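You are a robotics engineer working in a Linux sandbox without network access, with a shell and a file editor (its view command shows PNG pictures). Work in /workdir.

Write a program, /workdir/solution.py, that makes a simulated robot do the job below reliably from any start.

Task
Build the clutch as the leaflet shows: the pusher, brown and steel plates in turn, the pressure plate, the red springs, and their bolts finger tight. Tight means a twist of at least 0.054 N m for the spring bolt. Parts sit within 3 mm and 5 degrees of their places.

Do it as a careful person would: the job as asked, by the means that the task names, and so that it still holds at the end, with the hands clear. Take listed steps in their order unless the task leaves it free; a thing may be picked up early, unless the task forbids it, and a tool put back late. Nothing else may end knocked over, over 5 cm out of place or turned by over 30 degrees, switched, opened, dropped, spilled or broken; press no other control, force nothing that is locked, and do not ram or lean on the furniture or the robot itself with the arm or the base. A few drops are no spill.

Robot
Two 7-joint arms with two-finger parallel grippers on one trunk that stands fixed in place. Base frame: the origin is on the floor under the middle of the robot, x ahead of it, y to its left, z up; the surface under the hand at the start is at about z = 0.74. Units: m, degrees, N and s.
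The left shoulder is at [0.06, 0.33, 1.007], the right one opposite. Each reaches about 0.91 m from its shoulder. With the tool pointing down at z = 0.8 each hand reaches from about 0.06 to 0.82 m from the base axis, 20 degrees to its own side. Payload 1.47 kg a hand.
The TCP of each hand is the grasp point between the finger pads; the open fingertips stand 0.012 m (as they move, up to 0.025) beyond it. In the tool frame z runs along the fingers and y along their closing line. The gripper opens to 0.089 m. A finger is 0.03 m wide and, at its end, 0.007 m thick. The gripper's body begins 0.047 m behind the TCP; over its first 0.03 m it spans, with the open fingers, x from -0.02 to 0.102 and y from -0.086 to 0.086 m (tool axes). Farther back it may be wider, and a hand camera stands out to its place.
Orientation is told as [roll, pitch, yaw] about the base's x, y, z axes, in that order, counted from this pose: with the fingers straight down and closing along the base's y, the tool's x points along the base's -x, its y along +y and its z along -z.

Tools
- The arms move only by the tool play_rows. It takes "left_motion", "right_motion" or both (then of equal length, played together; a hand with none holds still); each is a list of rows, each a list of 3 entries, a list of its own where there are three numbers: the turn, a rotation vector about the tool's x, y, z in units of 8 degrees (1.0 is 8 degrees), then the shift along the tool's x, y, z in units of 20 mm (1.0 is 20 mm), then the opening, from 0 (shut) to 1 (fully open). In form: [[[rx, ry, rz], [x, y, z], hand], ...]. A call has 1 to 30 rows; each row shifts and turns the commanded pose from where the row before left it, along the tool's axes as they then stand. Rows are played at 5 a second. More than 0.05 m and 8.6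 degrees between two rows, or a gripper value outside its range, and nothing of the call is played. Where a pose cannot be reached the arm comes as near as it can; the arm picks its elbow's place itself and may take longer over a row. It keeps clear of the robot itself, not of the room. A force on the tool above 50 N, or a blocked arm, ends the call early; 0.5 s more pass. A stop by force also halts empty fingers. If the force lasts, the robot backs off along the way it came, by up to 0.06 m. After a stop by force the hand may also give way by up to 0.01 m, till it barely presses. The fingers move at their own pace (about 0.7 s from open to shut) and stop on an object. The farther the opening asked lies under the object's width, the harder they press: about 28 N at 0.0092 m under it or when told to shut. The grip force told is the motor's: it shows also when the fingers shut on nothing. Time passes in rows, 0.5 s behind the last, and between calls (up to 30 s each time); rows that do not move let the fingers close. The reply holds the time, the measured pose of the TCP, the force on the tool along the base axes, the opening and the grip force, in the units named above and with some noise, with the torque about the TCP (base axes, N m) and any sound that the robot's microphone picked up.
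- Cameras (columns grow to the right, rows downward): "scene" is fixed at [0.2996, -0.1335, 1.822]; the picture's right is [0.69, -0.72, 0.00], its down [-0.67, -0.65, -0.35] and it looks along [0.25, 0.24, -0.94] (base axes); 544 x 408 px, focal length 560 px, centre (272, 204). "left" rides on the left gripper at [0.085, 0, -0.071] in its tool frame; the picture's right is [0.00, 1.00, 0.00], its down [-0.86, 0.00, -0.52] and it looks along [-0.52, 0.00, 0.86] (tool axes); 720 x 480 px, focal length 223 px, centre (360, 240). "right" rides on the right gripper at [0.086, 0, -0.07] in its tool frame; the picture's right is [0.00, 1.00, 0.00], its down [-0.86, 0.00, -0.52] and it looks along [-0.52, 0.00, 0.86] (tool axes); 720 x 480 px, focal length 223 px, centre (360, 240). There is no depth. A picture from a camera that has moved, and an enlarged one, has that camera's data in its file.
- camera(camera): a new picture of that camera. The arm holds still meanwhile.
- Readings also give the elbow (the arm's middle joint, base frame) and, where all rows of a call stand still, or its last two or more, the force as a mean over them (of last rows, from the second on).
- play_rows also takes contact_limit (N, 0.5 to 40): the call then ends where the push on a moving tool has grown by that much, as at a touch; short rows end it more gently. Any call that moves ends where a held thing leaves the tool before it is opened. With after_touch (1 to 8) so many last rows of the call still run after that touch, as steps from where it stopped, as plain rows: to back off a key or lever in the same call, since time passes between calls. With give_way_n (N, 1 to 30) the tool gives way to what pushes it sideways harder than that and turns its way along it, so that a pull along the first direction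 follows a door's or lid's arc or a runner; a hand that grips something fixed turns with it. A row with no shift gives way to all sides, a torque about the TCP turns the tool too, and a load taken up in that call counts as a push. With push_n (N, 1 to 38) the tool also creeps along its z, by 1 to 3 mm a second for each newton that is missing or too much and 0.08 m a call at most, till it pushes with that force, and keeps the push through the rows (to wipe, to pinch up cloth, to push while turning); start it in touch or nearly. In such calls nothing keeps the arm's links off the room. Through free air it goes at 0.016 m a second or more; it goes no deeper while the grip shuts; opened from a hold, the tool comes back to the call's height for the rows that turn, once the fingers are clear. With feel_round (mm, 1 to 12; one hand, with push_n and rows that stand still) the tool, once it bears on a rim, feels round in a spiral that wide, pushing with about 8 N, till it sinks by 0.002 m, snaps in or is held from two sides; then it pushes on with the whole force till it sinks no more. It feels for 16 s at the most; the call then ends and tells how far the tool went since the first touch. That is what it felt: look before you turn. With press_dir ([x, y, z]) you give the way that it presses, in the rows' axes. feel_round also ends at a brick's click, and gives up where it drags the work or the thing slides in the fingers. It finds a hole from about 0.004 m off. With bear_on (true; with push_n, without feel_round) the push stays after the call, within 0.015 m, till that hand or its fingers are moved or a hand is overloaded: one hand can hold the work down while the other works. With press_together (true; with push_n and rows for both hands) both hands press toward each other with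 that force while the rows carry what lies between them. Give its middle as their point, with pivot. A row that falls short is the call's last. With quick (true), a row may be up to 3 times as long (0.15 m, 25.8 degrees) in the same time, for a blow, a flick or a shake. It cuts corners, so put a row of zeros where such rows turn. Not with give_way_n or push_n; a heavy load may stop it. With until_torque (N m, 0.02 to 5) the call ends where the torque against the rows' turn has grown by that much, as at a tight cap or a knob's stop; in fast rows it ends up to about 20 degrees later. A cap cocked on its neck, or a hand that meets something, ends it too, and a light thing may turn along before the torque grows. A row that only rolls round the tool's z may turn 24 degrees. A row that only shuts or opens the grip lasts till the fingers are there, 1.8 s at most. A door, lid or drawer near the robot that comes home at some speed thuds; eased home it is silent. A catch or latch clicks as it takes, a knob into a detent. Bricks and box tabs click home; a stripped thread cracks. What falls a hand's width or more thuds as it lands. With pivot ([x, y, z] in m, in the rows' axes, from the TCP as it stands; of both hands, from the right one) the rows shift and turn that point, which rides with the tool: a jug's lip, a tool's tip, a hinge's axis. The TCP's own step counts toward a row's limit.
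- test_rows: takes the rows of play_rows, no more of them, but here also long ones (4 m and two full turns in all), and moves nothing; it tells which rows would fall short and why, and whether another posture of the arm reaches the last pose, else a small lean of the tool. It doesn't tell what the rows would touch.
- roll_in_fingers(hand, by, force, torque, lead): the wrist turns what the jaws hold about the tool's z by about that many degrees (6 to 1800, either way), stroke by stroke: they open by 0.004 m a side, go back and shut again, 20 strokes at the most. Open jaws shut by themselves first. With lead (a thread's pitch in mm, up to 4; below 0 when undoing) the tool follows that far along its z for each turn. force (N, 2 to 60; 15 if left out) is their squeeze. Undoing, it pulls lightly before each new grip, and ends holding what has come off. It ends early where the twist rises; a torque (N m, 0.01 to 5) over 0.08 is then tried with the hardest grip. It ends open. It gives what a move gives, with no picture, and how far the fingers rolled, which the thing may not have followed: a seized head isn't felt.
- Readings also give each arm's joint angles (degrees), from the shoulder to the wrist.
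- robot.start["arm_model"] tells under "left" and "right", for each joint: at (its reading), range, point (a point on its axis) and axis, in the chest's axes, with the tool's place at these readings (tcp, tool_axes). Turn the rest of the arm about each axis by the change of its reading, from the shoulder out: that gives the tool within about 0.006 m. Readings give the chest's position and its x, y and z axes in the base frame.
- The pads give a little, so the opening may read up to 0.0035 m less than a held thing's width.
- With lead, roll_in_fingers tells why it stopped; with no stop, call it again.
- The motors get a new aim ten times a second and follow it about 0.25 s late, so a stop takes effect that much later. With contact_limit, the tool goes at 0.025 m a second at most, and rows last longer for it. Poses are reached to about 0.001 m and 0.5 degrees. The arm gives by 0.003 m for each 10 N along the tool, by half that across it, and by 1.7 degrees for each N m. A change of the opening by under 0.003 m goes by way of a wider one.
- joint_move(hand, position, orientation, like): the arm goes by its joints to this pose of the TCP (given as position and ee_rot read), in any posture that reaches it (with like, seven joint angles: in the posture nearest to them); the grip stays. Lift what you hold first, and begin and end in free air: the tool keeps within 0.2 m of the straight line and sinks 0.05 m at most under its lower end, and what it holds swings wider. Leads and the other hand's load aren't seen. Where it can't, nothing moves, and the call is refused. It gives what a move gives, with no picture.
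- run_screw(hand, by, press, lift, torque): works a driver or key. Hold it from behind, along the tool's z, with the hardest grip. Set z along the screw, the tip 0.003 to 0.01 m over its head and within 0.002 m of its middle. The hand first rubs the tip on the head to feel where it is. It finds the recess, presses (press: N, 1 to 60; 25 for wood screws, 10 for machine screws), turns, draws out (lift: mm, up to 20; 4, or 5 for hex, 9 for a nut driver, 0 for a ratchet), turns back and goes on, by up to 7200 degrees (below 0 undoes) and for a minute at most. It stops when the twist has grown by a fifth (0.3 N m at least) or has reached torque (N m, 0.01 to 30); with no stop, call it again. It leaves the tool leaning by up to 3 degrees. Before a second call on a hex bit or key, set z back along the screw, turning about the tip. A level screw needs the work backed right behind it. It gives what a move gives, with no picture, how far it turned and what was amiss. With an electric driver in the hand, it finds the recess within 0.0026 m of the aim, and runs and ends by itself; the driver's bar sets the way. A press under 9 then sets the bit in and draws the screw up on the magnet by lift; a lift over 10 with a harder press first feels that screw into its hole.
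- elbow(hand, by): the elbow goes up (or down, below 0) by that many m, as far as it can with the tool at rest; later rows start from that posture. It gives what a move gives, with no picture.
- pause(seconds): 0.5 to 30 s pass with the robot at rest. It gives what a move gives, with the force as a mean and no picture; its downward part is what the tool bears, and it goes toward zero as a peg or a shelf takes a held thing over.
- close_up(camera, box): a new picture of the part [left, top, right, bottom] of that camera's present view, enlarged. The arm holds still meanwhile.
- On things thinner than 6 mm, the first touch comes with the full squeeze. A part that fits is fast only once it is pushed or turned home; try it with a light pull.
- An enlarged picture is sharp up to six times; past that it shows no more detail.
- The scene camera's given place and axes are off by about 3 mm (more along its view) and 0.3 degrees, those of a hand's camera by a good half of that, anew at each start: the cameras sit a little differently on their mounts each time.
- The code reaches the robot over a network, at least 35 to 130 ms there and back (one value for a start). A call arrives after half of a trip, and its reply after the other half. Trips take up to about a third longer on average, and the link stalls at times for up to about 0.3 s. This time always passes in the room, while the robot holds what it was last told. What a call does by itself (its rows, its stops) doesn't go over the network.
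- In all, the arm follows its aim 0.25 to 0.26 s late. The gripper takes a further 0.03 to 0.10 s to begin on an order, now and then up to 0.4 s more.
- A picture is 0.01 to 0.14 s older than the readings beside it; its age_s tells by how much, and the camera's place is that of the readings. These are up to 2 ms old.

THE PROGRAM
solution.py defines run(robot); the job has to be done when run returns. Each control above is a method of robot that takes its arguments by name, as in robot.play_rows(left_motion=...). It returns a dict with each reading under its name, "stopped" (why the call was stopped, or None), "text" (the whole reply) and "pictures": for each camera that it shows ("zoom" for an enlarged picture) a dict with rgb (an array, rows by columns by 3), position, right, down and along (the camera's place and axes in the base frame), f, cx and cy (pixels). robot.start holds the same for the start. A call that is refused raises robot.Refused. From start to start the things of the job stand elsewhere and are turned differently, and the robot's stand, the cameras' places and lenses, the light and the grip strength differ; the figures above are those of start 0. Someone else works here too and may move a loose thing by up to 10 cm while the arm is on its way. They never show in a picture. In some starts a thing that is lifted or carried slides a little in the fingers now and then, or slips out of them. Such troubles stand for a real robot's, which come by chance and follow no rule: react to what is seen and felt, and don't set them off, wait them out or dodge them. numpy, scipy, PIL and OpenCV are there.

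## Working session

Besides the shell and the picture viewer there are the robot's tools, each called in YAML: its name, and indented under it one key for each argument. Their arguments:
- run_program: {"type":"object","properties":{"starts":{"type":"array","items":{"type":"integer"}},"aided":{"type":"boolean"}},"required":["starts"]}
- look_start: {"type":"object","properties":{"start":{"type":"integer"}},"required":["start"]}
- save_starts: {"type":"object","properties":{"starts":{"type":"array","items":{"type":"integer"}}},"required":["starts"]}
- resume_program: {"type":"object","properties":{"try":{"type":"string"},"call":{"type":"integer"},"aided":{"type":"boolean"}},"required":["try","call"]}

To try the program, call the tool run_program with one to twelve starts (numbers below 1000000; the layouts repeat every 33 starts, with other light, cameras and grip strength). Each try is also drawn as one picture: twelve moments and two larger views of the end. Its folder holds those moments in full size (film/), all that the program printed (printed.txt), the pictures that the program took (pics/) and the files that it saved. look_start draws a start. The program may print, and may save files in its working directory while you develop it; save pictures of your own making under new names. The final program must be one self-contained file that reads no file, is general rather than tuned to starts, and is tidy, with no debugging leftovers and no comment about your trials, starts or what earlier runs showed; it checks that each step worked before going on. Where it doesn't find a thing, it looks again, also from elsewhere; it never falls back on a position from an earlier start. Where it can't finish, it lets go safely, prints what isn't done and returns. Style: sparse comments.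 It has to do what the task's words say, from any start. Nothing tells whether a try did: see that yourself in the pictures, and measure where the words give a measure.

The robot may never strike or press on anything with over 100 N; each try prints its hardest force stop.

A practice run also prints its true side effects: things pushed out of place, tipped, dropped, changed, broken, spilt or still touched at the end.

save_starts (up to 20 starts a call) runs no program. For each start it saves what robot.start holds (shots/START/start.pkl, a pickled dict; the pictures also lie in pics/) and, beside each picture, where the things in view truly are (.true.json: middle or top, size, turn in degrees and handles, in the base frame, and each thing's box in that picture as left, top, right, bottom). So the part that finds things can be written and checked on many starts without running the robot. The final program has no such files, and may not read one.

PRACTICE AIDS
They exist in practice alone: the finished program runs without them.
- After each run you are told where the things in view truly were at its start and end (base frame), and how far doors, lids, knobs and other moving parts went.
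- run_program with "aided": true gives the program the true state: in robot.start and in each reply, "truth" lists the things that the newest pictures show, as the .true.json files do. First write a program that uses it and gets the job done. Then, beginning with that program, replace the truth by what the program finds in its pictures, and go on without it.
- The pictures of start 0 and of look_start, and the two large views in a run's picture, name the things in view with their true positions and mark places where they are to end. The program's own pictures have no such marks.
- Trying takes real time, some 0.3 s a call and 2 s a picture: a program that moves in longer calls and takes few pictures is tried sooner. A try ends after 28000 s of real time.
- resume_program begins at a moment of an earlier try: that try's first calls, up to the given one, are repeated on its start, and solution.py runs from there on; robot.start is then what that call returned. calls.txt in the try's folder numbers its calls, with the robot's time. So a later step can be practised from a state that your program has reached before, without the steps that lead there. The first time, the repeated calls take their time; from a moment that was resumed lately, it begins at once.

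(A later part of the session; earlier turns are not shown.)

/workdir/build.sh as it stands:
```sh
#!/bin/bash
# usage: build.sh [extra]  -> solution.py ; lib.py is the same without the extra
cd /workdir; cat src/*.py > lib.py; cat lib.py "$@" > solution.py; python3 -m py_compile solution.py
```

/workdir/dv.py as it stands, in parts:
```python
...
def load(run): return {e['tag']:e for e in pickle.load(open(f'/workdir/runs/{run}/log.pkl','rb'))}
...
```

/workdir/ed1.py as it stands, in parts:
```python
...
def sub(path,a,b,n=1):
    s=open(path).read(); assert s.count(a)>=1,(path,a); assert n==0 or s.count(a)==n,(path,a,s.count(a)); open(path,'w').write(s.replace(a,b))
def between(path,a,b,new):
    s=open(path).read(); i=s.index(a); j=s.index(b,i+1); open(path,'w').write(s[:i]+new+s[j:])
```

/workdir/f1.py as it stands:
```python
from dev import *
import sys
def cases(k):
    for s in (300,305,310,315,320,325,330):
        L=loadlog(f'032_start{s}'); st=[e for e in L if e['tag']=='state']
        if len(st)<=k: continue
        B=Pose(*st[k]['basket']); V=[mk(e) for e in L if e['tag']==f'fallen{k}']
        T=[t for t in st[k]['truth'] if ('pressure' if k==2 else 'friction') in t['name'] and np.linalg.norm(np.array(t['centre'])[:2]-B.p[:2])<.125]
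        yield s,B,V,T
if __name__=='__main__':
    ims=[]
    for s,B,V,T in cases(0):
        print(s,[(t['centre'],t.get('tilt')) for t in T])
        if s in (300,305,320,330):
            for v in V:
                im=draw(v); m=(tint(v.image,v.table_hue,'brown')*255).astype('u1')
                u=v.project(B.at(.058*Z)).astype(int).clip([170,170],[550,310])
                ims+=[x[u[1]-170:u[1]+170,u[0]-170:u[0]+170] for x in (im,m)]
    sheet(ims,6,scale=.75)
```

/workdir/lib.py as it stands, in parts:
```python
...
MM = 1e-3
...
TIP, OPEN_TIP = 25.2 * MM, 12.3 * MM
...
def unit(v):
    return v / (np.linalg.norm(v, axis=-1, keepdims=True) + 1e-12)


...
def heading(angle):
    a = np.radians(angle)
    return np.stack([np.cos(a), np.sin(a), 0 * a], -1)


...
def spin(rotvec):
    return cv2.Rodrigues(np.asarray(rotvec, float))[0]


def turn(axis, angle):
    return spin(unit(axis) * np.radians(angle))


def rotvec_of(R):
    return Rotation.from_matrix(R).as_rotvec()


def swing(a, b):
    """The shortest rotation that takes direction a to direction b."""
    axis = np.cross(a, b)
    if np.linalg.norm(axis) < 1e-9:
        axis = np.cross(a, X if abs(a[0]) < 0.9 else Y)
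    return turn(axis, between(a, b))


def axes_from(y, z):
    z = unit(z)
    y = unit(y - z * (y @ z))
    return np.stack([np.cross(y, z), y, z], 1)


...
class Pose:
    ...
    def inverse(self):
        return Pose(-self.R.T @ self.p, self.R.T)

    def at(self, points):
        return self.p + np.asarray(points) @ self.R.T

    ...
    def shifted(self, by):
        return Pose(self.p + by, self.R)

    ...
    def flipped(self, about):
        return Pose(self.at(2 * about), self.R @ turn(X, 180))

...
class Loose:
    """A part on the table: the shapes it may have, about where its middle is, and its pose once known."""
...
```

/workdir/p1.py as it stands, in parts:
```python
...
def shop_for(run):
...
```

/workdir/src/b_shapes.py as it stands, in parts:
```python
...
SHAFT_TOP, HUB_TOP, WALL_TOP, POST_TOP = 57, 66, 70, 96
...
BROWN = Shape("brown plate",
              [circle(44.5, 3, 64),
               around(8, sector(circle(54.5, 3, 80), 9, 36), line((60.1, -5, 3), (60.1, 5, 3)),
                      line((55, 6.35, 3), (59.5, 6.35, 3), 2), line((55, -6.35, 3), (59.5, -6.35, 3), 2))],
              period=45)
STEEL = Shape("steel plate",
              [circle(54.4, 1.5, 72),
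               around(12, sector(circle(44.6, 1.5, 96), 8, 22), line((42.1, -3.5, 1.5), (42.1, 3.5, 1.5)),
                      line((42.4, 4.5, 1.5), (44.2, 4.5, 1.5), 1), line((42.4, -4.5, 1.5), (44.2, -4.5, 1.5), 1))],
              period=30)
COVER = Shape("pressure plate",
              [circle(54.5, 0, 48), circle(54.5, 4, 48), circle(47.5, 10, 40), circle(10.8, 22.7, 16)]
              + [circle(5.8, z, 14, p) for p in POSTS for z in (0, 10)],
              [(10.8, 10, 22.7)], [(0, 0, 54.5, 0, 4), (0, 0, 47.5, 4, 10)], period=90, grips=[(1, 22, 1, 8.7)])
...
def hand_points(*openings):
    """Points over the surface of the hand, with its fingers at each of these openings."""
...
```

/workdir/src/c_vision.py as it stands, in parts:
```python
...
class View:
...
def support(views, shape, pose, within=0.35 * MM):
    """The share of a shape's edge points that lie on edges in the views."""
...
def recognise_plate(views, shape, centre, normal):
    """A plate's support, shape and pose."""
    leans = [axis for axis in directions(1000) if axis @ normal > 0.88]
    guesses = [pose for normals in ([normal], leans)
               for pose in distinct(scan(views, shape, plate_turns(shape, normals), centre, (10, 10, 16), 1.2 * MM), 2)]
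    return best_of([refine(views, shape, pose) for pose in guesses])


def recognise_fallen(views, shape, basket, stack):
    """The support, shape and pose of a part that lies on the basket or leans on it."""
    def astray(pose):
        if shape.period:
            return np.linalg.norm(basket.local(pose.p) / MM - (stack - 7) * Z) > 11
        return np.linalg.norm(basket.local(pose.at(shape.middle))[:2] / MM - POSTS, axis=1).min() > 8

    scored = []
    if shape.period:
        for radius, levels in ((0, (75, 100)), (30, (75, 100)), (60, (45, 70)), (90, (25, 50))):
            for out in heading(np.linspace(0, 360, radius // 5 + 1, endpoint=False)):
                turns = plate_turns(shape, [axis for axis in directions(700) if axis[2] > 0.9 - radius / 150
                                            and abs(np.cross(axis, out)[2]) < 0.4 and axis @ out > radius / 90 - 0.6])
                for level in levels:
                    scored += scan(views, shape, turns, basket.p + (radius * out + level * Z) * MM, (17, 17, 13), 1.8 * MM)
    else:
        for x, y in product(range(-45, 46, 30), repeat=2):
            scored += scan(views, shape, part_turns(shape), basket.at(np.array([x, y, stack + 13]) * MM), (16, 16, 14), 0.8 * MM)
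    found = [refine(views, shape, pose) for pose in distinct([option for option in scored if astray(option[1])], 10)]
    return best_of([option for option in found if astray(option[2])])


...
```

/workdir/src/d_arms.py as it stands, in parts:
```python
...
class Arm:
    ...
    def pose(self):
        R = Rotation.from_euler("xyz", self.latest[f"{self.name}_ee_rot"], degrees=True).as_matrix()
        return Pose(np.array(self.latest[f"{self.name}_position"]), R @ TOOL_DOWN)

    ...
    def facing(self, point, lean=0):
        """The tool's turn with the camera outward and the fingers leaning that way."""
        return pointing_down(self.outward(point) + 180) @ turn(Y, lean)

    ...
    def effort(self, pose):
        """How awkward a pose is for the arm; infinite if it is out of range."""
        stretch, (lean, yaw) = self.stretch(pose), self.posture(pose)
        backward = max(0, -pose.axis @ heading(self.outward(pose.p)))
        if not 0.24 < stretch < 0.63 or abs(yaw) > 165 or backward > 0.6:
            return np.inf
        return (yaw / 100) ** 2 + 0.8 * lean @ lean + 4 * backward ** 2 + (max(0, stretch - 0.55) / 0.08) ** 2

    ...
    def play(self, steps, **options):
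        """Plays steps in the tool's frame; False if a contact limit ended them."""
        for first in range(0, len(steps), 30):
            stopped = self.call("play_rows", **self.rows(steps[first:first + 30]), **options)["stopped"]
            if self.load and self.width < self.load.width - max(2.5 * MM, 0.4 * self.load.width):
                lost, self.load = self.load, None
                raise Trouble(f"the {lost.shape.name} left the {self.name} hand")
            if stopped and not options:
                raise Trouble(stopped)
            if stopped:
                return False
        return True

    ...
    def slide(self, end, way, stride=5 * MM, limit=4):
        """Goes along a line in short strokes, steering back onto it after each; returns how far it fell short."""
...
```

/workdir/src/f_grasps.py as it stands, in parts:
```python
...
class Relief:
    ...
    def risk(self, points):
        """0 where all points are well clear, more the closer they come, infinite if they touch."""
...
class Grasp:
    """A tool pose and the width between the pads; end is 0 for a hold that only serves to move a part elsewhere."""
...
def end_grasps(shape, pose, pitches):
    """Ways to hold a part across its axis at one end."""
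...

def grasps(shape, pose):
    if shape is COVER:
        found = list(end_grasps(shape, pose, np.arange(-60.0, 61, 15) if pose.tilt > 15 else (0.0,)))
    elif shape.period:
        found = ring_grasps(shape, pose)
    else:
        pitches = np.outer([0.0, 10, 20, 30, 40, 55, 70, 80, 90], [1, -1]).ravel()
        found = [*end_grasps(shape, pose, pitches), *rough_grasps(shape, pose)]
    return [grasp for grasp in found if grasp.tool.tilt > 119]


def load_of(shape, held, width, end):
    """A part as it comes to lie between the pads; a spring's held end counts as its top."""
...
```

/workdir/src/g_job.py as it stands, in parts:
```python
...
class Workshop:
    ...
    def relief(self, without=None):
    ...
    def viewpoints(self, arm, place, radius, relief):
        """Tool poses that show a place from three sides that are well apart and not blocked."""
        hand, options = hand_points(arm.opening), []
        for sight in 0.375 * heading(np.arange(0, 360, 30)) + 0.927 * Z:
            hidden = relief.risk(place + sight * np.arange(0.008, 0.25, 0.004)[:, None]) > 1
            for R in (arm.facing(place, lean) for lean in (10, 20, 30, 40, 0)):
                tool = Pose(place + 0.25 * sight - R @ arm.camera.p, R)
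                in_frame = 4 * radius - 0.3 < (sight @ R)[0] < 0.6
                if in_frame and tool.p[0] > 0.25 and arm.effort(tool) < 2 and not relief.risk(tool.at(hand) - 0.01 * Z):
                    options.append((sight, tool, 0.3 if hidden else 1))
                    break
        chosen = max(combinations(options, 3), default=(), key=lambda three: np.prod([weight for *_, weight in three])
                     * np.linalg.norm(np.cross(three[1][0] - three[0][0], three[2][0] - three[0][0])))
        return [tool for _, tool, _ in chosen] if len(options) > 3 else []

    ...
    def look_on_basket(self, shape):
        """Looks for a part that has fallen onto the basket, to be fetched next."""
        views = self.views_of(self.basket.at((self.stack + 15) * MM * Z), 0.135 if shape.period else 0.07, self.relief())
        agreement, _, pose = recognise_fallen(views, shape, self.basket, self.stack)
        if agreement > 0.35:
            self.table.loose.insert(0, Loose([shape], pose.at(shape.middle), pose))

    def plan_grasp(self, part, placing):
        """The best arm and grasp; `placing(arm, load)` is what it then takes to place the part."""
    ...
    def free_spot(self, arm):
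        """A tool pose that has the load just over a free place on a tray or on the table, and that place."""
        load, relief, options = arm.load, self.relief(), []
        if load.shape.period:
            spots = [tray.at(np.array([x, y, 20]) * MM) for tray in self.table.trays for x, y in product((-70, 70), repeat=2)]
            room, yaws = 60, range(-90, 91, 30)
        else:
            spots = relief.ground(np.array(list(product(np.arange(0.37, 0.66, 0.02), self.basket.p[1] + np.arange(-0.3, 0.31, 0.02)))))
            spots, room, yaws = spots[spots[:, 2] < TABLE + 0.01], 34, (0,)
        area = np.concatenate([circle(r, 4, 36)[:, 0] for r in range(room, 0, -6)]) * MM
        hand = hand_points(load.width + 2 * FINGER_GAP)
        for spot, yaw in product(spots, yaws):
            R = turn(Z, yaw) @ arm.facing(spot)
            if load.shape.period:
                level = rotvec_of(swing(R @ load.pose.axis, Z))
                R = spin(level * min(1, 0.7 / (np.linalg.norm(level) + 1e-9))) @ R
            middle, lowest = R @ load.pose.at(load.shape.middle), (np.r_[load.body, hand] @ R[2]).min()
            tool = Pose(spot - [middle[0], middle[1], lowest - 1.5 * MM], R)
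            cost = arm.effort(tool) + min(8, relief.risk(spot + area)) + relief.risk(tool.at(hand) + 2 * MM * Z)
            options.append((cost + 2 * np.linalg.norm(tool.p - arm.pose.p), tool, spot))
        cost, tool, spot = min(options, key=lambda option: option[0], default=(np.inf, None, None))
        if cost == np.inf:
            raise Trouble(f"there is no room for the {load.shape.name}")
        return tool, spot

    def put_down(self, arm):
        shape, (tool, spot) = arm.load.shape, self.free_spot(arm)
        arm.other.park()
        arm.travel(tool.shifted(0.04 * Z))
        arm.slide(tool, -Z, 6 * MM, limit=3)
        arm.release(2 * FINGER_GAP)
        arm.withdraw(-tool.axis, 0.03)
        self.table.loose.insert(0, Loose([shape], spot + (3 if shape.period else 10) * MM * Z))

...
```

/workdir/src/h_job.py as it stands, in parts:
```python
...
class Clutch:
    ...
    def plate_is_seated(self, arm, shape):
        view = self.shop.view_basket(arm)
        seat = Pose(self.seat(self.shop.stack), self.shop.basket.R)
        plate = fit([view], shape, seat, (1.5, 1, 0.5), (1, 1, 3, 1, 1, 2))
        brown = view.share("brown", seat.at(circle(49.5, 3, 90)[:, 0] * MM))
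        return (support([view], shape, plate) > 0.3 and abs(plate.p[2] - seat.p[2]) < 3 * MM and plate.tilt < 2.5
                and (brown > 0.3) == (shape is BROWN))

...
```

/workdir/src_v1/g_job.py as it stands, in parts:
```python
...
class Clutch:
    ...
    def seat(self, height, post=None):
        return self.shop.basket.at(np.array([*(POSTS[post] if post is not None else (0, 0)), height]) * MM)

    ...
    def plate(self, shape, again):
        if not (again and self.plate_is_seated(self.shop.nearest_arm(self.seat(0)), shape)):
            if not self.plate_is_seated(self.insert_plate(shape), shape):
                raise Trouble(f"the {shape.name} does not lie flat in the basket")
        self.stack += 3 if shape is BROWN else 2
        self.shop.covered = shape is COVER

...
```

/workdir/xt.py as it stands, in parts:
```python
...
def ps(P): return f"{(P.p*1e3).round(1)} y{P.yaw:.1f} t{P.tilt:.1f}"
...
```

View /workdir/v/m.png

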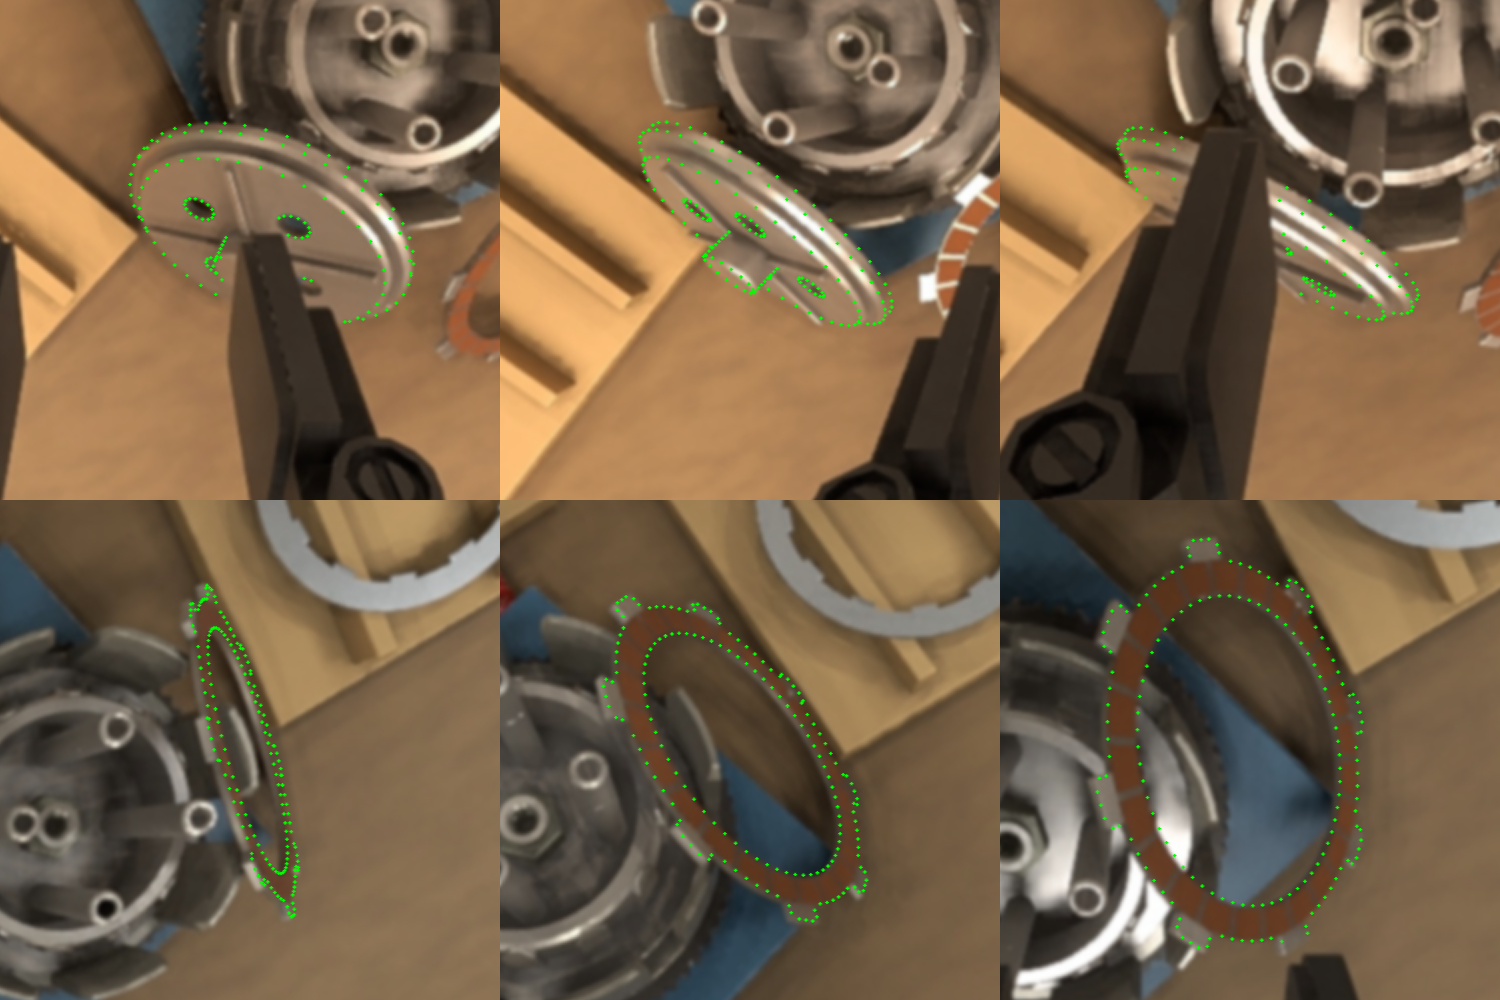

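```bash
cd /workdir && cat > e.py <<'E'
from ed1 import *
sub('src/c_vision.py','if astray(option[1])], 10)]','if astray(option[1])], 14)]')
sub('src/g_job.py','in_frame = 4 * radius - 0.3 < (sight @ R)[0] < 0.6','in_frame = 3.5 * radius - 0.28 < (sight @ R)[0] < 0.66 - 2 * radius')
sub('src/g_job.py','heading(np.arange(0, 360, 30)) + 0.927 * Z:','heading(np.arange(0, 360, 30) + 37 * self.surveys) + 0.927 * Z:')
sub('src/g_job.py','''key=lambda three: np.prod([weight for *_, weight in three])
                     * np.linalg.norm(np.cross(three[1][0] - three[0][0], three[2][0] - three[0][0])))''','''key=lambda three: np.prod([weight for *_, weight in three])
                     * np.linalg.norm(np.cross(three[1][0] - three[0][0], three[2][0] - three[0][0])).round(3))''')
sub('src/g_job.py','if agreement > 0.35:\n            self.table.loose.insert','if agreement > (0.33 if shape.period else 0.35):\n            self.table.loose.insert')
sub('src/f_grasps.py','''def grasps(shape, pose):
    if shape is COVER:
        found = list(end_grasps(shape, pose, np.arange(-60.0, 61, 15) if pose.tilt > 15 else (0.0,)))
''','''def rim_grasps(pose):
    """Ways to pinch the rim of the pressure plate when its knob is underneath."""
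    for out, side, slant, radius in product(heading(np.arange(0, 360, 10)), (1, -1), (0, 15, 31, 36, 45), (36, 38, 40)):
        R = turn(np.cross(Z, out), slant) @ axes_from(side * Z, -out)
        across = side * R[:, 1]
        width = across @ ((47.5 - radius) * out + 10 * Z)
        tool = Pose((radius * out + across * width / 2) * MM - TIP * R[:, 2], R)
        yield Grasp(pose @ tool, round(width) * MM, slant / 10 + radius - 36, 0)


def grasps(shape, pose):
    if shape is COVER:
        pitches = np.arange(-60.0, 61, 15) if pose.tilt > 15 else (0.0,)
        found = rim_grasps(pose) if pose.tilt > 90 else end_grasps(shape, pose, pitches)
''')
sub('src/d_arms.py','self.width < self.load.width - max(2.5 * MM, 0.4 * self.load.width):','self.width < (0.58 * self.load.width if self.load.end else 2.5 * MM):')
between('src/g_job.py','        for spot, yaw in product(spots, yaws):','        cost, tool, spot = min(options, key=lambda option: option[0], default=(np.inf, None, None))','''        for spot, yaw, most in product(spots, yaws, (0.7, 1.05) if load.shape.period else (0,)):
            R = turn(Z, yaw) @ arm.facing(spot)
            level = rotvec_of(swing(R @ load.pose.axis, Z))
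            R = spin(unit(level) * min(most, np.linalg.norm(level))) @ R
            middle, lowest = R @ load.pose.at(load.shape.middle), (np.r_[load.body, hand] @ R[2]).min()
            tool = Pose(spot - [middle[0], middle[1], lowest - 1.5 * MM], R)
            fall = middle[2] - lowest
            cost = arm.effort(tool) + min(8, relief.risk(spot + area)) + relief.risk(tool.at(hand) + 2 * MM * Z)
            options.append((cost + 2 * np.linalg.norm(tool.p - arm.pose.p) + fall / (4 * MM) - 2 * (R @ load.pose.axis)[2], tool, spot))
''')
sub('src/g_job.py','arm.slide(tool, -Z, 6 * MM, limit=3)\n        arm.release','arm.slide(tool.shifted(-0.04 * Z) if shape is COVER else tool, -Z, 5 * MM, limit=3)\n        arm.release')
sub('src/h_job.py','return (support([view], shape, plate) > 0.3 and abs(plate.p[2] - seat.p[2]) < 3 * MM and plate.tilt < 2.5\n                and','return (support([view], shape, plate) > (0.29 if shape is STEEL else 0.36)\n                and abs(plate.p[2] - seat.p[2]) < 3 * MM and plate.tilt < 2.5 and')
E
python3 e.py && ./build.sh xt.py && cat > f4.py <<'E'
from f1 import *
from p1 import shop_for
def show(C,W,shape,P):
    part=Loose([shape],P.at(shape.middle),P); t0=time.time(); pl=W.plan_grasp(part,partial(C.placing,C.seat(POST_TOP)))
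    if not pl: print('   NONE',shape.name,ps(P)); return
    arm,g=pl; arm.load=load_of(shape,g.tool.inverse()@P,g.width,g.end); t,s=W.free_spot(arm)
    print('  ',shape.name[:5],'t',round(P.tilt),arm.name,ps(g.tool),'end',g.end,'c',round(g.cost,1),'w',round(g.width*1e3),'risk',W.relief(part).risk(g.tool.at(hand_points(g.width+.007,g.width))),'| put t',round(t.tilt),round((t@arm.load.pose).tilt),round(time.time()-t0)); arm.load=None
for k,shape in ((0,BROWN),(2,COVER)):
  for s,B,V,T in cases(k):
    C,W=shop_for(f'032_start{s}'); W.basket=B; print(s)
    c=np.array(T[0]['centre']); out=unit((c-B.p)*[1,1,0]); t=np.radians(T[0]['tilt'])
    a,_,P=recognise_plate(V,shape,c,out*np.sin(t)+Z*np.cos(t)); show(C,W,shape,P)
    if k==2:
        W.table.loose=[l for l in W.table.loose if not l.shapes[0].period]
        show(C,W,COVER,P.flipped(COVER.middle))
        show(C,W,COVER,Pose(B.p+[-.14,.05,.0227],turn(X,180)))
        show(C,W,COVER,Pose(W.table.trays[0].at([.03,.07,.030]),turn(X,180)))
E
python3 f4.py
```

```text
300
   brown t 36 right [381.3  96.6 784.1] yaw 93.0 tilt 144.4 end 1 c 0.1 w 18 risk 0.0 | put t 180 0 1
305
   brown t 35 right [433.9  36.  795.7] yaw 64.3 tilt 144.7 end 1 c 2.5 w 18 risk 1.2 | put t 180 0 1
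310
   brown t 48 right [532.3 -87.5 786.5] yaw 58.1 tilt 131.8 end 1 c 0.0 w 18 risk 0.5 | put t 180 0 1
315
   brown t 38 left [433.8  17.6 779.5] yaw -75.0 tilt 141.9 end 1 c 0.1 w 18 risk 1.2 | put t 180 0 1
320
   brown t 25 left [542.   70.4 858.6] yaw -46.4 tilt 154.8 end 1 c 3.7 w 18 risk 2.2 | put t 180 0 1
325
   brown t 41 right [411.2  91.  778.5] yaw 43.9 tilt 139.4 end 1 c 2.5 w 18 risk 0.5 | put t 180 0 1
330
   brown t 44 right [347.1 139.  776.8] yaw 56.2 tilt 136.3 end 1 c 0.1 w 18 risk 0.0 | put t 180 0 1
300
   press t 37 left [509.5 123.3 810.2] yaw -39.8 tilt 142.8 end 1 c 0.0 w 22 risk 0.0 | put t 180 0 1
   press t 143 right [447.4 120.9 812.2] yaw 93.6 tilt 123.1 end 0 c 3.1 w 14 risk 0.0 | put t 120 61 0
   press t 180 left [360.9 117.1 775.1] yaw -30.0 tilt 135.0 end 0 c 4.5 w 15 risk 0.0 | put t 140 95 1
   press t 180 left [593.1 267.  782.4] yaw -10.0 tilt 135.0 end 0 c 4.5 w 15 risk 0.15 | put t 140 95 0
305
   press t 51 left [505.1 115.3 804.7] yaw -7.9 tilt 129.2 end 1 c 0.0 w 22 risk 0.15 | put t 180 0 0
   press t 129 right [520.   71.4 845.9] yaw 15.3 tilt 170.8 end 0 c 3.1 w 14 risk 0.0 | put t 120 61 0
   press t 180 left [341.4  21.2 771.6] yaw -50.0 tilt 126.0 end 0 c 3.6 w 15 risk 0.5 | put t 120 66 1
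   press t 180 left [578.6 429.2 782.4] yaw 10.0 tilt 135.0 end 0 c 4.5 w 15 risk 0.15 | put t 140 95 1
310
   press t 44 left [394.8  31.  804. ] yaw -72.1 tilt 136.1 end 1 c 0.0 w 22 risk 0.0 | put t 180 0 0
   press t 136 left [435.6  78.6 817. ] yaw -48.8 tilt 124.7 end 0 c 1.5 w 13 risk 0.15 | put t 120 45 0
   press t 180 right [315.7  91.4 775.2] yaw 60.0 tilt 135.0 end 0 c 4.5 w 15 risk 0.0 | put t 140 95 0
   press t 180 left [528.7 444.6 782.4] yaw 20.0 tilt 135.0 end 0 c 4.5 w 15 risk 0.15 | put t 140 95 0
320
   press t 47 right [434.2  13.1 805.4] yaw 36.9 tilt 133.0 end 1 c 0.0 w 22 risk 0.0 | put t 180 0 0
   press t 133 left [446.3  74.9 820.9] yaw -20.2 tilt 119.5 end 0 c 0.0 w 10 risk 1.2 | put t 120 30 0
   press t 180 right [341.4 146.8 771.6] yaw 60.0 tilt 126.0 end 0 c 3.6 w 15 risk 0.5 | put t 120 66 0
   press t 180 left [491.  242.3 782.4] yaw -10.0 tilt 135.0 end 0 c 4.5 w 15 risk 0.15 | put t 140 95 0
325
   press t 1 left [501.9  72.8 874.4] yaw -36.9 tilt 178.8 end 1 c 0.0 w 22 risk 0.0 | put t 180 0 0
   press t 179 left [461.1  27.  864.6] yaw -41.9 tilt 120.9 end 0 c 3.1 w 14 risk 0.0 | put t 120 61 0
   press t 180 right [321.2 135.1 771.6] yaw 60.0 tilt 126.0 end 0 c 3.6 w 15 risk 0.5 | put t 120 66 0
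   press t 180 left [449.7 336.  782.4] yaw 0.0 tilt 135.0 end 0 c 4.5 w 15 risk 0.15 | put t 140 95 0
330
   press t 48 left [413.8 213.1 812.6] yaw -53.5 tilt 168.0 end 0 c 1.3 w 22 risk 0.0 | put t 135 0 0
   press t 132 right [373.5 163.2 814.7] yaw -28.7 tilt 119.3 end 0 c 1.5 w 13 risk 0.15 | put t 120 45 0
   press t 180 left [345.9 225.9 771.6] yaw -20.0 tilt 126.0 end 0 c 3.6 w 15 risk 0.5 | put t 120 66 1
   press t 180 left [521.7 432.1 782.4] yaw 10.0 tilt 135.0 end 0 c 4.5 w 15 risk 0.15 | put t 140 95 0
```

```bash
cd /workdir; ls; wc -l src/*.py; cat build.sh; df -h . | tail -1; free -m
```

```text
__pycache__
a1.py
a10.py
a11.py
a12.py
a2.py
a3.py
a4.py
a5.py
a6.py
a7.py
a8.py
a9.py
build.sh
cal015.pkl
dev.py
dv.py
e.py
ed1.py
exp.py
exp1.py
exp10.py
exp11.py
exp2.py
exp3.py
exp4.py
exp5.py
exp6.py
exp7.py
exp8.py
exp9.py
f1.py
f2.py
f3.py
f4.py
fit0.py
lib.py
lib0.py
m1.py
m2.py
m3.py
m4.py
m5.py
m6.py
mounts.pkl
p1.py
p2.py
p3.py
pics
runs
s1.py
s2.py
s3.py
s4.py
shots
small.pkl
solution.py
src
src_v1
src_v2
start0
state5_470.pkl
t.py
t1.py
t10.py
t2.py
t3.py
t4.py
t5.py
t6.py
t7.py
t8.py
t9.py
tr.sh
truth.py
v
x1.pkl
x10.py
x9.py
xh.py
xt.py
  120 src/a_base.py
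  149 src/b_shapes.py
  327 src/c_vision.py
  213 src/d_arms.py
  144 src/e_survey.py
  144 src/f_grasps.py
  348 src/g_job.py
  234 src/h_job.py
 1679 total
#!/bin/bash
# usage: build.sh [extra]  -> solution.py ; lib.py is the same without the extra
cd /workdir; cat src/*.py > lib.py; cat lib.py "$@" > solution.py; python3 -m py_compile solution.py
/dev/vda        252G  1.9G   80G   3% /
               total        used        free      shared  buff/cache   available
Mem:            3984         287        3767          13         107        3697
Swap:              0           0           0
```

```bash
cd /workdir; cat src/g_job.py
```

```text
# ---------------------------------------------------------------- finding, fetching and passing parts

class Workshop:
    """Both arms and what they know of the table and of the clutch so far."""

    def __init__(self, robot):
        latest = dict(robot.start)
        self.arms = [Arm(robot, name, latest) for name in ("left", "right")]
        self.arms[0].other, self.arms[1].other = self.arms[::-1]
        self.table = self.basket = None
        self.stack, self.covered, self.sprung, self.bolted = FIRST_PLATE, False, [], []
        self.surveys = 0

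    def nearest_arm(self, place):
        return min(self.arms, key=lambda arm: np.linalg.norm(place - arm.shoulder))

    def overview(self, arm):
        """Views from high above the arm's half of the table, from other places each time."""
        spots = [(0.45, 0.36), (0.7, 0.36), (0.7, 0.08)] if arm.side > 0 else [(0.7, -0.2), (0.45, -0.2), (0.45, 0.08)]
        shift = 0.03 * heading(100 * self.surveys) * (self.surveys > 0)
        R, views = pointing_down(180) @ turn(Y, 10), []
        width, height = arm.lens["rgb"].shape[1::-1]
        for x, y in spots:
            arm.move(Pose(np.array([x, y, TABLE + 0.45]) + shift - R @ arm.camera.p, R))
            views.append(arm.picture((width / 4, 0, 3 * width / 4, height / 2)))
        arm.park()
        arm.table_hue = commonest_hue([view.image for view in views])
        for view in views:
            view.table_hue = arm.table_hue
        return views

    def survey(self):
        for arm in self.arms:
            arm.park()
        views = [view for arm in self.arms for view in self.overview(arm)]
        self.surveys += 1
        self.table = Survey(views)
        found = self.table.basket
        self.basket = found.rolled(180 * round((self.basket.yaw - found.yaw) / 180)) if self.basket else found

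    def calibrate(self, arm):
        """Finds how the camera sits on the hand from views of the basket all round."""
        arm.other.park()
        centre, views = self.basket.at(73 * MM * Z), []
        for yaw, point, lean in ((160, (86, 0, 200), 0), (160, (50, 60, 110), 0), (160, (50, -60, 110), 0),
                                 (160, (0, 0, 110), 30), (250, (40, 0, 110), 0), (70, (40, 0, 110), 0), (70, (110, 0, 120), 0)):
            R = pointing_down(arm.outward(centre) + arm.side * yaw) @ turn(Y, lean)
            arm.move(Pose(centre - R @ point * MM, R))
            views.append(arm.look(centre, 0.05))
        basket, camera = fit(views, HUB, self.basket, (4, 3, 2, 1.2, 0.7, 0.5), (5, 5, 0.1, 0.01, 0.01, 5), arm.camera)
        if support(views, HUB, basket) < 0.5:
            raise Trouble("the basket is not where it was")
        self.basket, arm.camera = basket, camera

    def view_basket(self, arm):
        """Looks down into the basket and renews its pose."""
        arm.other.park()
        centre, posts, spread = self.basket.at(73 * MM * Z), post_tops(self.bolted), (3, 3, 0.01, 0.01, 0.01, 3)
        R = arm.facing(centre)
        arm.travel(Pose(centre + 0.2 * Z - R @ arm.camera.p, R))
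        view = arm.look(centre, 0.075)
        turns = [self.basket.rolled(yaw).R for yaw in range(-20, 21, 2)]
        rough = search([view], BASKET, turns, self.basket.at(BASKET.middle), (15, 15, 0), 1.2 * MM)
        guesses = [self.basket, fit([view], BASKET, rough, (2, 1, 0.6), spread)]
        fits = [fit([view], posts, guess, (1.5, 1, 0.5), spread) for guess in guesses]
        agreement, basket = max(((support([view], posts, pose), pose) for pose in fits), key=lambda option: option[0])
        if agreement < 0.35:
            raise Trouble("the basket cannot be made out")
        self.basket = basket
        return view

    def confirm_basket(self, views):
        if support(views, BASKET, self.basket, 0.8 * MM) < 0.22:
            raise Trouble("the basket is not where it was")

    def relief(self, without=None):
        table, basket = self.table, self.basket
        pegs = BASKET_PEGS + [(0, 0, 57, self.stack)] + [(*POSTS[k], 8.5, SPRING_SEAT + 26) for k in self.sprung]
        pegs += [(*POSTS[k], r, BOLT_SEAT + top) for k in self.bolted for r, top in ((9.5, 16), (6, 24))]
        things = [(basket, BASE_BLOCKS, pegs)] + [(basket.shifted(self.stack * MM * Z), [], COVER_PEGS)] * self.covered
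        things += [(pose, LEAFLET_BLOCKS, []) for pose in table.leaflets] + [(pose, TRAY_BLOCKS, []) for pose in table.trays]
        things += [(pose, RACK_BLOCKS, RACK_PEGS) for pose in table.racks]
        for part in table.loose:
            if part is not without:
                shape = part.shapes[0]
                pegs = COVER_PEGS if shape is COVER else RING_PEGS if shape.period else [(0, 0, 13, 12)]
                things.append((flat(*part.place), [], pegs))
        return Relief(np.array([0.6, basket.p[1]]), things)

    def viewpoints(self, arm, place, radius, relief):
        """Tool poses that show a place from three sides that are well apart and not blocked."""
        hand, options = hand_points(arm.opening), []
        for sight in 0.375 * heading(np.arange(0, 360, 30) + 37 * self.surveys) + 0.927 * Z:
            hidden = relief.risk(place + sight * np.arange(0.008, 0.25, 0.004)[:, None]) > 1
            for R in (arm.facing(place, lean) for lean in (10, 20, 30, 40, 0)):
                tool = Pose(place + 0.25 * sight - R @ arm.camera.p, R)
                in_frame = 3.5 * radius - 0.28 < (sight @ R)[0] < 0.66 - 2 * radius
                if in_frame and tool.p[0] > 0.25 and arm.effort(tool) < 2 and not relief.risk(tool.at(hand) - 0.01 * Z):
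                    options.append((sight, tool, 0.3 if hidden else 1))
                    break
        chosen = max(combinations(options, 3), default=(), key=lambda three: np.prod([weight for *_, weight in three])
                     * np.linalg.norm(np.cross(three[1][0] - three[0][0], three[2][0] - three[0][0])).round(3))
        return [tool for _, tool, _ in chosen] if len(options) > 3 else []

    def views_of(self, place, radius, relief):
        nearest, views = self.nearest_arm(place), []
        for arm in (nearest, nearest.other):
            for tool in () if views else self.viewpoints(arm, place, radius, relief):
                arm.other.park()
                arm.move(*([tool] if views else arm.way_to(tool)))
                views.append(arm.look(place, radius))
        return views

    def examine(self, part):
        """Takes a close look at a loose part; tells whether it is there."""
        plate = part.shapes[0].period
        views = self.views_of(part.place, 0.075 if plate else 0.03, self.relief(part))
        if not views:
            return False
        agreement, shape, pose = (recognise_plate(views, part.shapes[0], part.place, part.pose.axis if part.pose else Z)
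                                  if plate else recognise_part(views, part.shapes, part.place))
        if agreement < (0.3 if plate else 0.4):
            return False
        part.shapes, part.place, part.pose = [shape], pose.at(shape.middle), pose
        if plate:
            self.table.trays = [fit(views, TRAY, tray, (2, 1.2, 0.7), (2, 2, 0.01, 0.01, 0.01, 1)) for tray in self.table.trays]
        return True

    def look_on_basket(self, shape):
        """Looks for a part that has fallen onto the basket, to be fetched next."""
        views = self.views_of(self.basket.at((self.stack + 15) * MM * Z), 0.135 if shape.period else 0.07, self.relief())
        agreement, _, pose = recognise_fallen(views, shape, self.basket, self.stack)
        if agreement > (0.33 if shape.period else 0.35):
            self.table.loose.insert(0, Loose([shape], pose.at(shape.middle), pose))

    def plan_grasp(self, part, placing):
        """The best arm and grasp; `placing(arm, load)` is what it then takes to place the part."""
        shape, relief, hands, options = part.shapes[0], self.relief(part), {}, []
        for grasp in grasps(shape, part.pose):
            efforts = [(arm.effort(grasp.tool), arm) for arm in self.arms]
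            if min(effort for effort, _ in efforts) < np.inf:
                if grasp.width not in hands:
                    hands[grasp.width] = hand_points(grasp.width + 2 * FINGER_GAP, grasp.width)
                cost = grasp.cost + relief.risk(grasp.tool.at(hands[grasp.width]))
                options += [(cost + effort, arm, grasp) for effort, arm in efforts if cost + effort < np.inf]
        best, failed = [], []
        for cost, arm, grasp in sorted(options, key=lambda option: option[0]):
            if len(best) < 40 or cost < best[-1][0]:
                load = load_of(shape, grasp.tool.inverse() @ part.pose, grasp.width, grasp.end)
                onward = placing(arm, load) if grasp.end else np.inf
                best.append((cost + min(onward, 10), arm, replace(grasp, end=grasp.end if onward < 10 else 0)))
                best = sorted(best, key=lambda option: option[0])[:40]
        for _, arm, grasp in best:
            if all(other is not arm or np.linalg.norm(R - grasp.tool.R) > 0.3 for other, R in failed):
                arm.other.park()
                if arm.would_reach(grasp.tool):
                    return arm, grasp
                failed.append((arm, grasp.tool.R))
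        return None

    def pick_up(self, part, arm, grasp):
        shape, tool = part.shapes[0], grasp.tool
        arm.opening = grasp.width + 2 * FINGER_GAP
        arm.travel(tool.backed(0.032))
        view = arm.look(part.place, shape.radius + 0.01)
        seen = fit([view], shape, part.pose, (1, 0.6), (0.7, 0.7, 0.5, 1, 1, 1))
        if support([view], shape, seen) < 0.2:
            raise Trouble(f"the {shape.name} is no longer where it was")
        if arm.slide(tool, tool.axis, 6 * MM) > 1.5 * MM:
            arm.withdraw(-tool.axis, 0.02)
            raise Trouble(f"the fingers met something beside the {shape.name}")
        arm.settle(tool, 0.6 * MM, 3)
        if shape.period and 0 < part.pose.local(tool.at(TIP * Z))[2] < 2 * MM:
            arm.play([flat(0, 0, 0)] * 4, push_n=3)
        arm.take(shape, part.pose, grasp.width, grasp.end)
        self.table.loose.remove(part)
        arm.withdraw(part.pose.axis if part.pose.tilt < 15 else Z, 0.02)

    def drag(self, part):
        """Draws a small part that offers no hold into the open, with the shut fingertips on its top."""
        relief, hand, options = self.relief(part), hand_points(0), []
        body = part.pose.at(part.shapes[0].edges[:, 0])
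        top = body[body[:, 2] > body[:, 2].max() - 0.7 * MM].mean(0)
        around_it = np.concatenate([circle(r, 0, 36)[:, 0] for r in (8, 13, 18, 23)]) * MM + part.place
        for way in heading(np.arange(0, 360, 20)):
            blocked = sum(min(9, relief.risk(body + (ahead * way + 3 * Z) * MM)) for ahead in (7, 14))
            crowded = 30 * np.mean(relief.ground(around_it + 14 * MM * way)[:, 2] > part.place[2] - 4 * MM)
            for arm, yaw, offset in product(self.arms, range(0, 360, 45), (0, 5, 10)):
                R = pointing_down(bearing(way) + yaw)
                tool = Pose(top + offset * MM * way + TIP * Z, R)
                cost = blocked + crowded + arm.effort(tool) + offset / 5 + 2 * abs(R[:, 1] @ way)
                if cost < np.inf and (offset < 7 or yaw % 180 == 0):
                    options.append((cost + relief.risk(np.r_[tool.at(hand), tool.at(hand) + 0.02 * way]), arm, tool, way))
        cost, arm, tool, way = min(options, key=lambda option: option[0], default=(np.inf,) * 4)
        if cost == np.inf:
            raise Trouble(f"the {part.shapes[0].name} cannot be reached")
        arm.other.park()
        arm.opening = 0
        arm.travel(tool.backed(0.012))
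        arm.slide(tool.backed(-1.5 * MM), -Z, 3 * MM, limit=2)
        arm.play([flat(0, 0, 0)] * 2 + [Pose(tool.R.T @ way * 3 * MM, np.eye(3))] * 7, push_n=2.5)
        arm.withdraw(Z, 0.015)
        part.place = part.place + 14 * MM * way

    def shake_down(self, part):
        """Turns a ring that hangs on the splines or on the wall to and fro with the open fingertips, so that it drops."""
        arm, sweep = self.nearest_arm(part.place), part.shapes[0].period / 40
        arm.other.park()
        arm.opening = FULLY_OPEN
        touch = Pose(self.basket.p * [1, 1, 0] + (part.place[2] + OPEN_TIP) * Z, arm.facing(part.place))
        arm.travel(touch.backed(0.05))
        arm.settle(touch.backed(0.04))
        if arm.slide(touch.backed(-6 * MM), -Z, limit=3) < 0.016:
            arm.play([flat(0, 0, 1.2 * MM)] + [flat(0, 0, 0, way * 3 * sweep) for way in np.repeat([1, -1, -1, 1], 8)])
        arm.withdraw(Z, 0.04)

    def fetch(self, shape, placing, left):
        """Picks up a part and returns the arm that holds it; with fewer than `left` in sight, one is missing."""
        holdless = []
        for _ in range(16):
            parts = [part for part in self.table.loose if shape in part.shapes]
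            if left and (shape.period or len(parts) < left):
                self.look_on_basket(shape)
                self.table.loose += [part for part in self.table.faint if shape in part.shapes][:4]
                left = 0
            elif part := next((part for part in parts if part not in holdless), None):
                if not self.examine(part):
                    self.table.loose.remove(part)
                elif shape in part.shapes and (plan := self.plan_grasp(part, placing)):
                    arm, grasp = plan
                    self.pick_up(part, arm, grasp)
                    if grasp.end:
                        return arm
                    self.put_down(arm)
                elif shape.period and np.linalg.norm(self.basket.local(part.place)[:2]) < 0.02:
                    self.shake_down(part)
                    raise Trouble(f"the {shape.name} was caught in the basket")
                elif shape in part.shapes:
                    holdless.append(part)
            elif holdless and not shape.period:
                self.drag(holdless.pop())
            else:
                break
        raise Trouble(f"no {shape.name} could be found and reached")

    def measure_load(self, arm, views):
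        """Finds how a part now lies in the fingers."""
        load, tool = arm.load, arm.pose
        find = follow_plate if load.shape.period else follow_part
        agreement, pose = find(views, load.shape, tool, tool @ load.pose)
        if agreement < 0.25:
            raise Trouble(f"the {load.shape.name} cannot be made out in the fingers")
        load.pose = tool.inverse() @ pose

    def plan_meeting(self, giver, reach):
        """Poses for both hands in which the other one, at `reach` from the free end, can take a part over."""
        taker, load, options = giver.other, giver.load, []
        place = np.array([0.46, self.basket.p[1] - np.copysign(0.14, self.basket.p[1]), TABLE + 0.25])
        face = end_face(load.shape, load.pose, -load.end)
        for lean in (90, 70, 50):
            R = turn(X, -taker.side * lean) @ pointing_down(180)
            taking = Pose(place - R @ (TIP * Z), R)
            for roll in range(0, 360, 15):
                giving = taking @ (face.rolled(roll) @ reach).inverse()
                if giving.tilt > 85 and np.linalg.norm(giving.at(giver.camera.p) - taking.at(taker.camera.p)) > 0.12:
                    options.append((giver.effort(giving) + taker.effort(taking), giving, taking))
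        for effort, giving, taking in sorted(options, key=lambda option: option[0])[:12]:
            if effort < np.inf and giver.would_reach(giving):
                return giving, taking
        raise Trouble("the hands cannot meet")

    def hand_over(self, giver):
        """Passes a small part to the other hand, which takes it squarely by its free end."""
        taker, shape = giver.other, giver.load.shape
        end, width, _, depth = next(grip for grip in shape.grips if grip[0] != giver.load.end)
        taker.park()
        giving, taking = self.plan_meeting(giver, end_grasp(depth))
        giver.travel(giving)
        taker.opening = width * MM + 2 * FINGER_GAP
        taker.move(taking.backed(0.12), taking.backed(0.035))
        middle = (giver.pose @ giver.load.pose).at(shape.middle)
        self.measure_load(giver, [arm.look(middle, 0.025) for arm in self.arms])

        part = giver.pose @ giver.load.pose
        face = end_face(shape, part, end)
        gap = min(face.local(giver.pose.at([(x, 0, TIP) for x in (-15 * MM, 15 * MM)]))[:, 2] / -MM)
        aim = face @ end_grasp(min(depth, gap - 2.5))
        taking = Pose(aim.p, swing(taking.axis, aim.axis) @ taking.R)
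        taker.settle(taking.backed((depth + 4) * MM), 0.8 * MM)
        if taker.slide(taking, taking.axis) > 1.5 * MM:
            taker.withdraw(-taking.axis, 0.03)
            raise Trouble("the hands did not meet")
        taker.settle(taking)
        taker.take(shape, part, width * MM, end)
        giver.release(2 * FINGER_GAP)
        giver.withdraw(-giver.pose.axis, 0.02)
        giver.move(giver.pose.backed(0.08))
        giver.park()
        return taker

    def free_spot(self, arm):
        """A tool pose that has the load just over a free place on a tray or on the table, and that place."""
        load, relief, options = arm.load, self.relief(), []
        if load.shape.period:
            spots = [tray.at(np.array([x, y, 20]) * MM) for tray in self.table.trays for x, y in product((-70, 70), repeat=2)]
            room, yaws = 60, range(-90, 91, 30)
        else:
            spots = relief.ground(np.array(list(product(np.arange(0.37, 0.66, 0.02), self.basket.p[1] + np.arange(-0.3, 0.31, 0.02)))))
            spots, room, yaws = spots[spots[:, 2] < TABLE + 0.01], 34, (0,)
        area = np.concatenate([circle(r, 4, 36)[:, 0] for r in range(room, 0, -6)]) * MM
        hand = hand_points(load.width + 2 * FINGER_GAP)
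        for spot, yaw, most in product(spots, yaws, (0.7, 1.05) if load.shape.period else (0,)):
            R = turn(Z, yaw) @ arm.facing(spot)
            level = rotvec_of(swing(R @ load.pose.axis, Z))
            R = spin(unit(level) * min(most, np.linalg.norm(level))) @ R
            middle, lowest = R @ load.pose.at(load.shape.middle), (np.r_[load.body, hand] @ R[2]).min()
            tool = Pose(spot - [middle[0], middle[1], lowest - 1.5 * MM], R)
            fall = middle[2] - lowest
            cost = arm.effort(tool) + min(8, relief.risk(spot + area)) + relief.risk(tool.at(hand) + 2 * MM * Z)
            options.append((cost + 2 * np.linalg.norm(tool.p - arm.pose.p) + fall / (4 * MM) - 2 * (R @ load.pose.axis)[2], tool, spot))
        cost, tool, spot = min(options, key=lambda option: option[0], default=(np.inf, None, None))
        if cost == np.inf:
            raise Trouble(f"there is no room for the {load.shape.name}")
        return tool, spot

    def put_down(self, arm):
        shape, (tool, spot) = arm.load.shape, self.free_spot(arm)
        arm.other.park()
        arm.travel(tool.shifted(0.04 * Z))
        arm.slide(tool.shifted(-0.04 * Z) if shape is COVER else tool, -Z, 5 * MM, limit=3)
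        arm.release(2 * FINGER_GAP)
        arm.withdraw(-tool.axis, 0.03)
        self.table.loose.insert(0, Loose([shape], spot + (3 if shape.period else 10) * MM * Z))

    def clear_hands(self):
        """Leaves both hands empty and parked, as far as that goes."""
        for arm in sorted(self.arms, key=lambda arm: arm.load is not None):
            for _ in range(2):
                try:
                    if arm.load:
                        self.put_down(arm)
                    arm.opening = min(max(arm.opening, arm.width + 2 * FINGER_GAP), FULLY_OPEN)
                    arm.park()
                    break
                except Trouble as trouble:
                    print(f"While clearing the {arm.name} hand: {trouble}")
```

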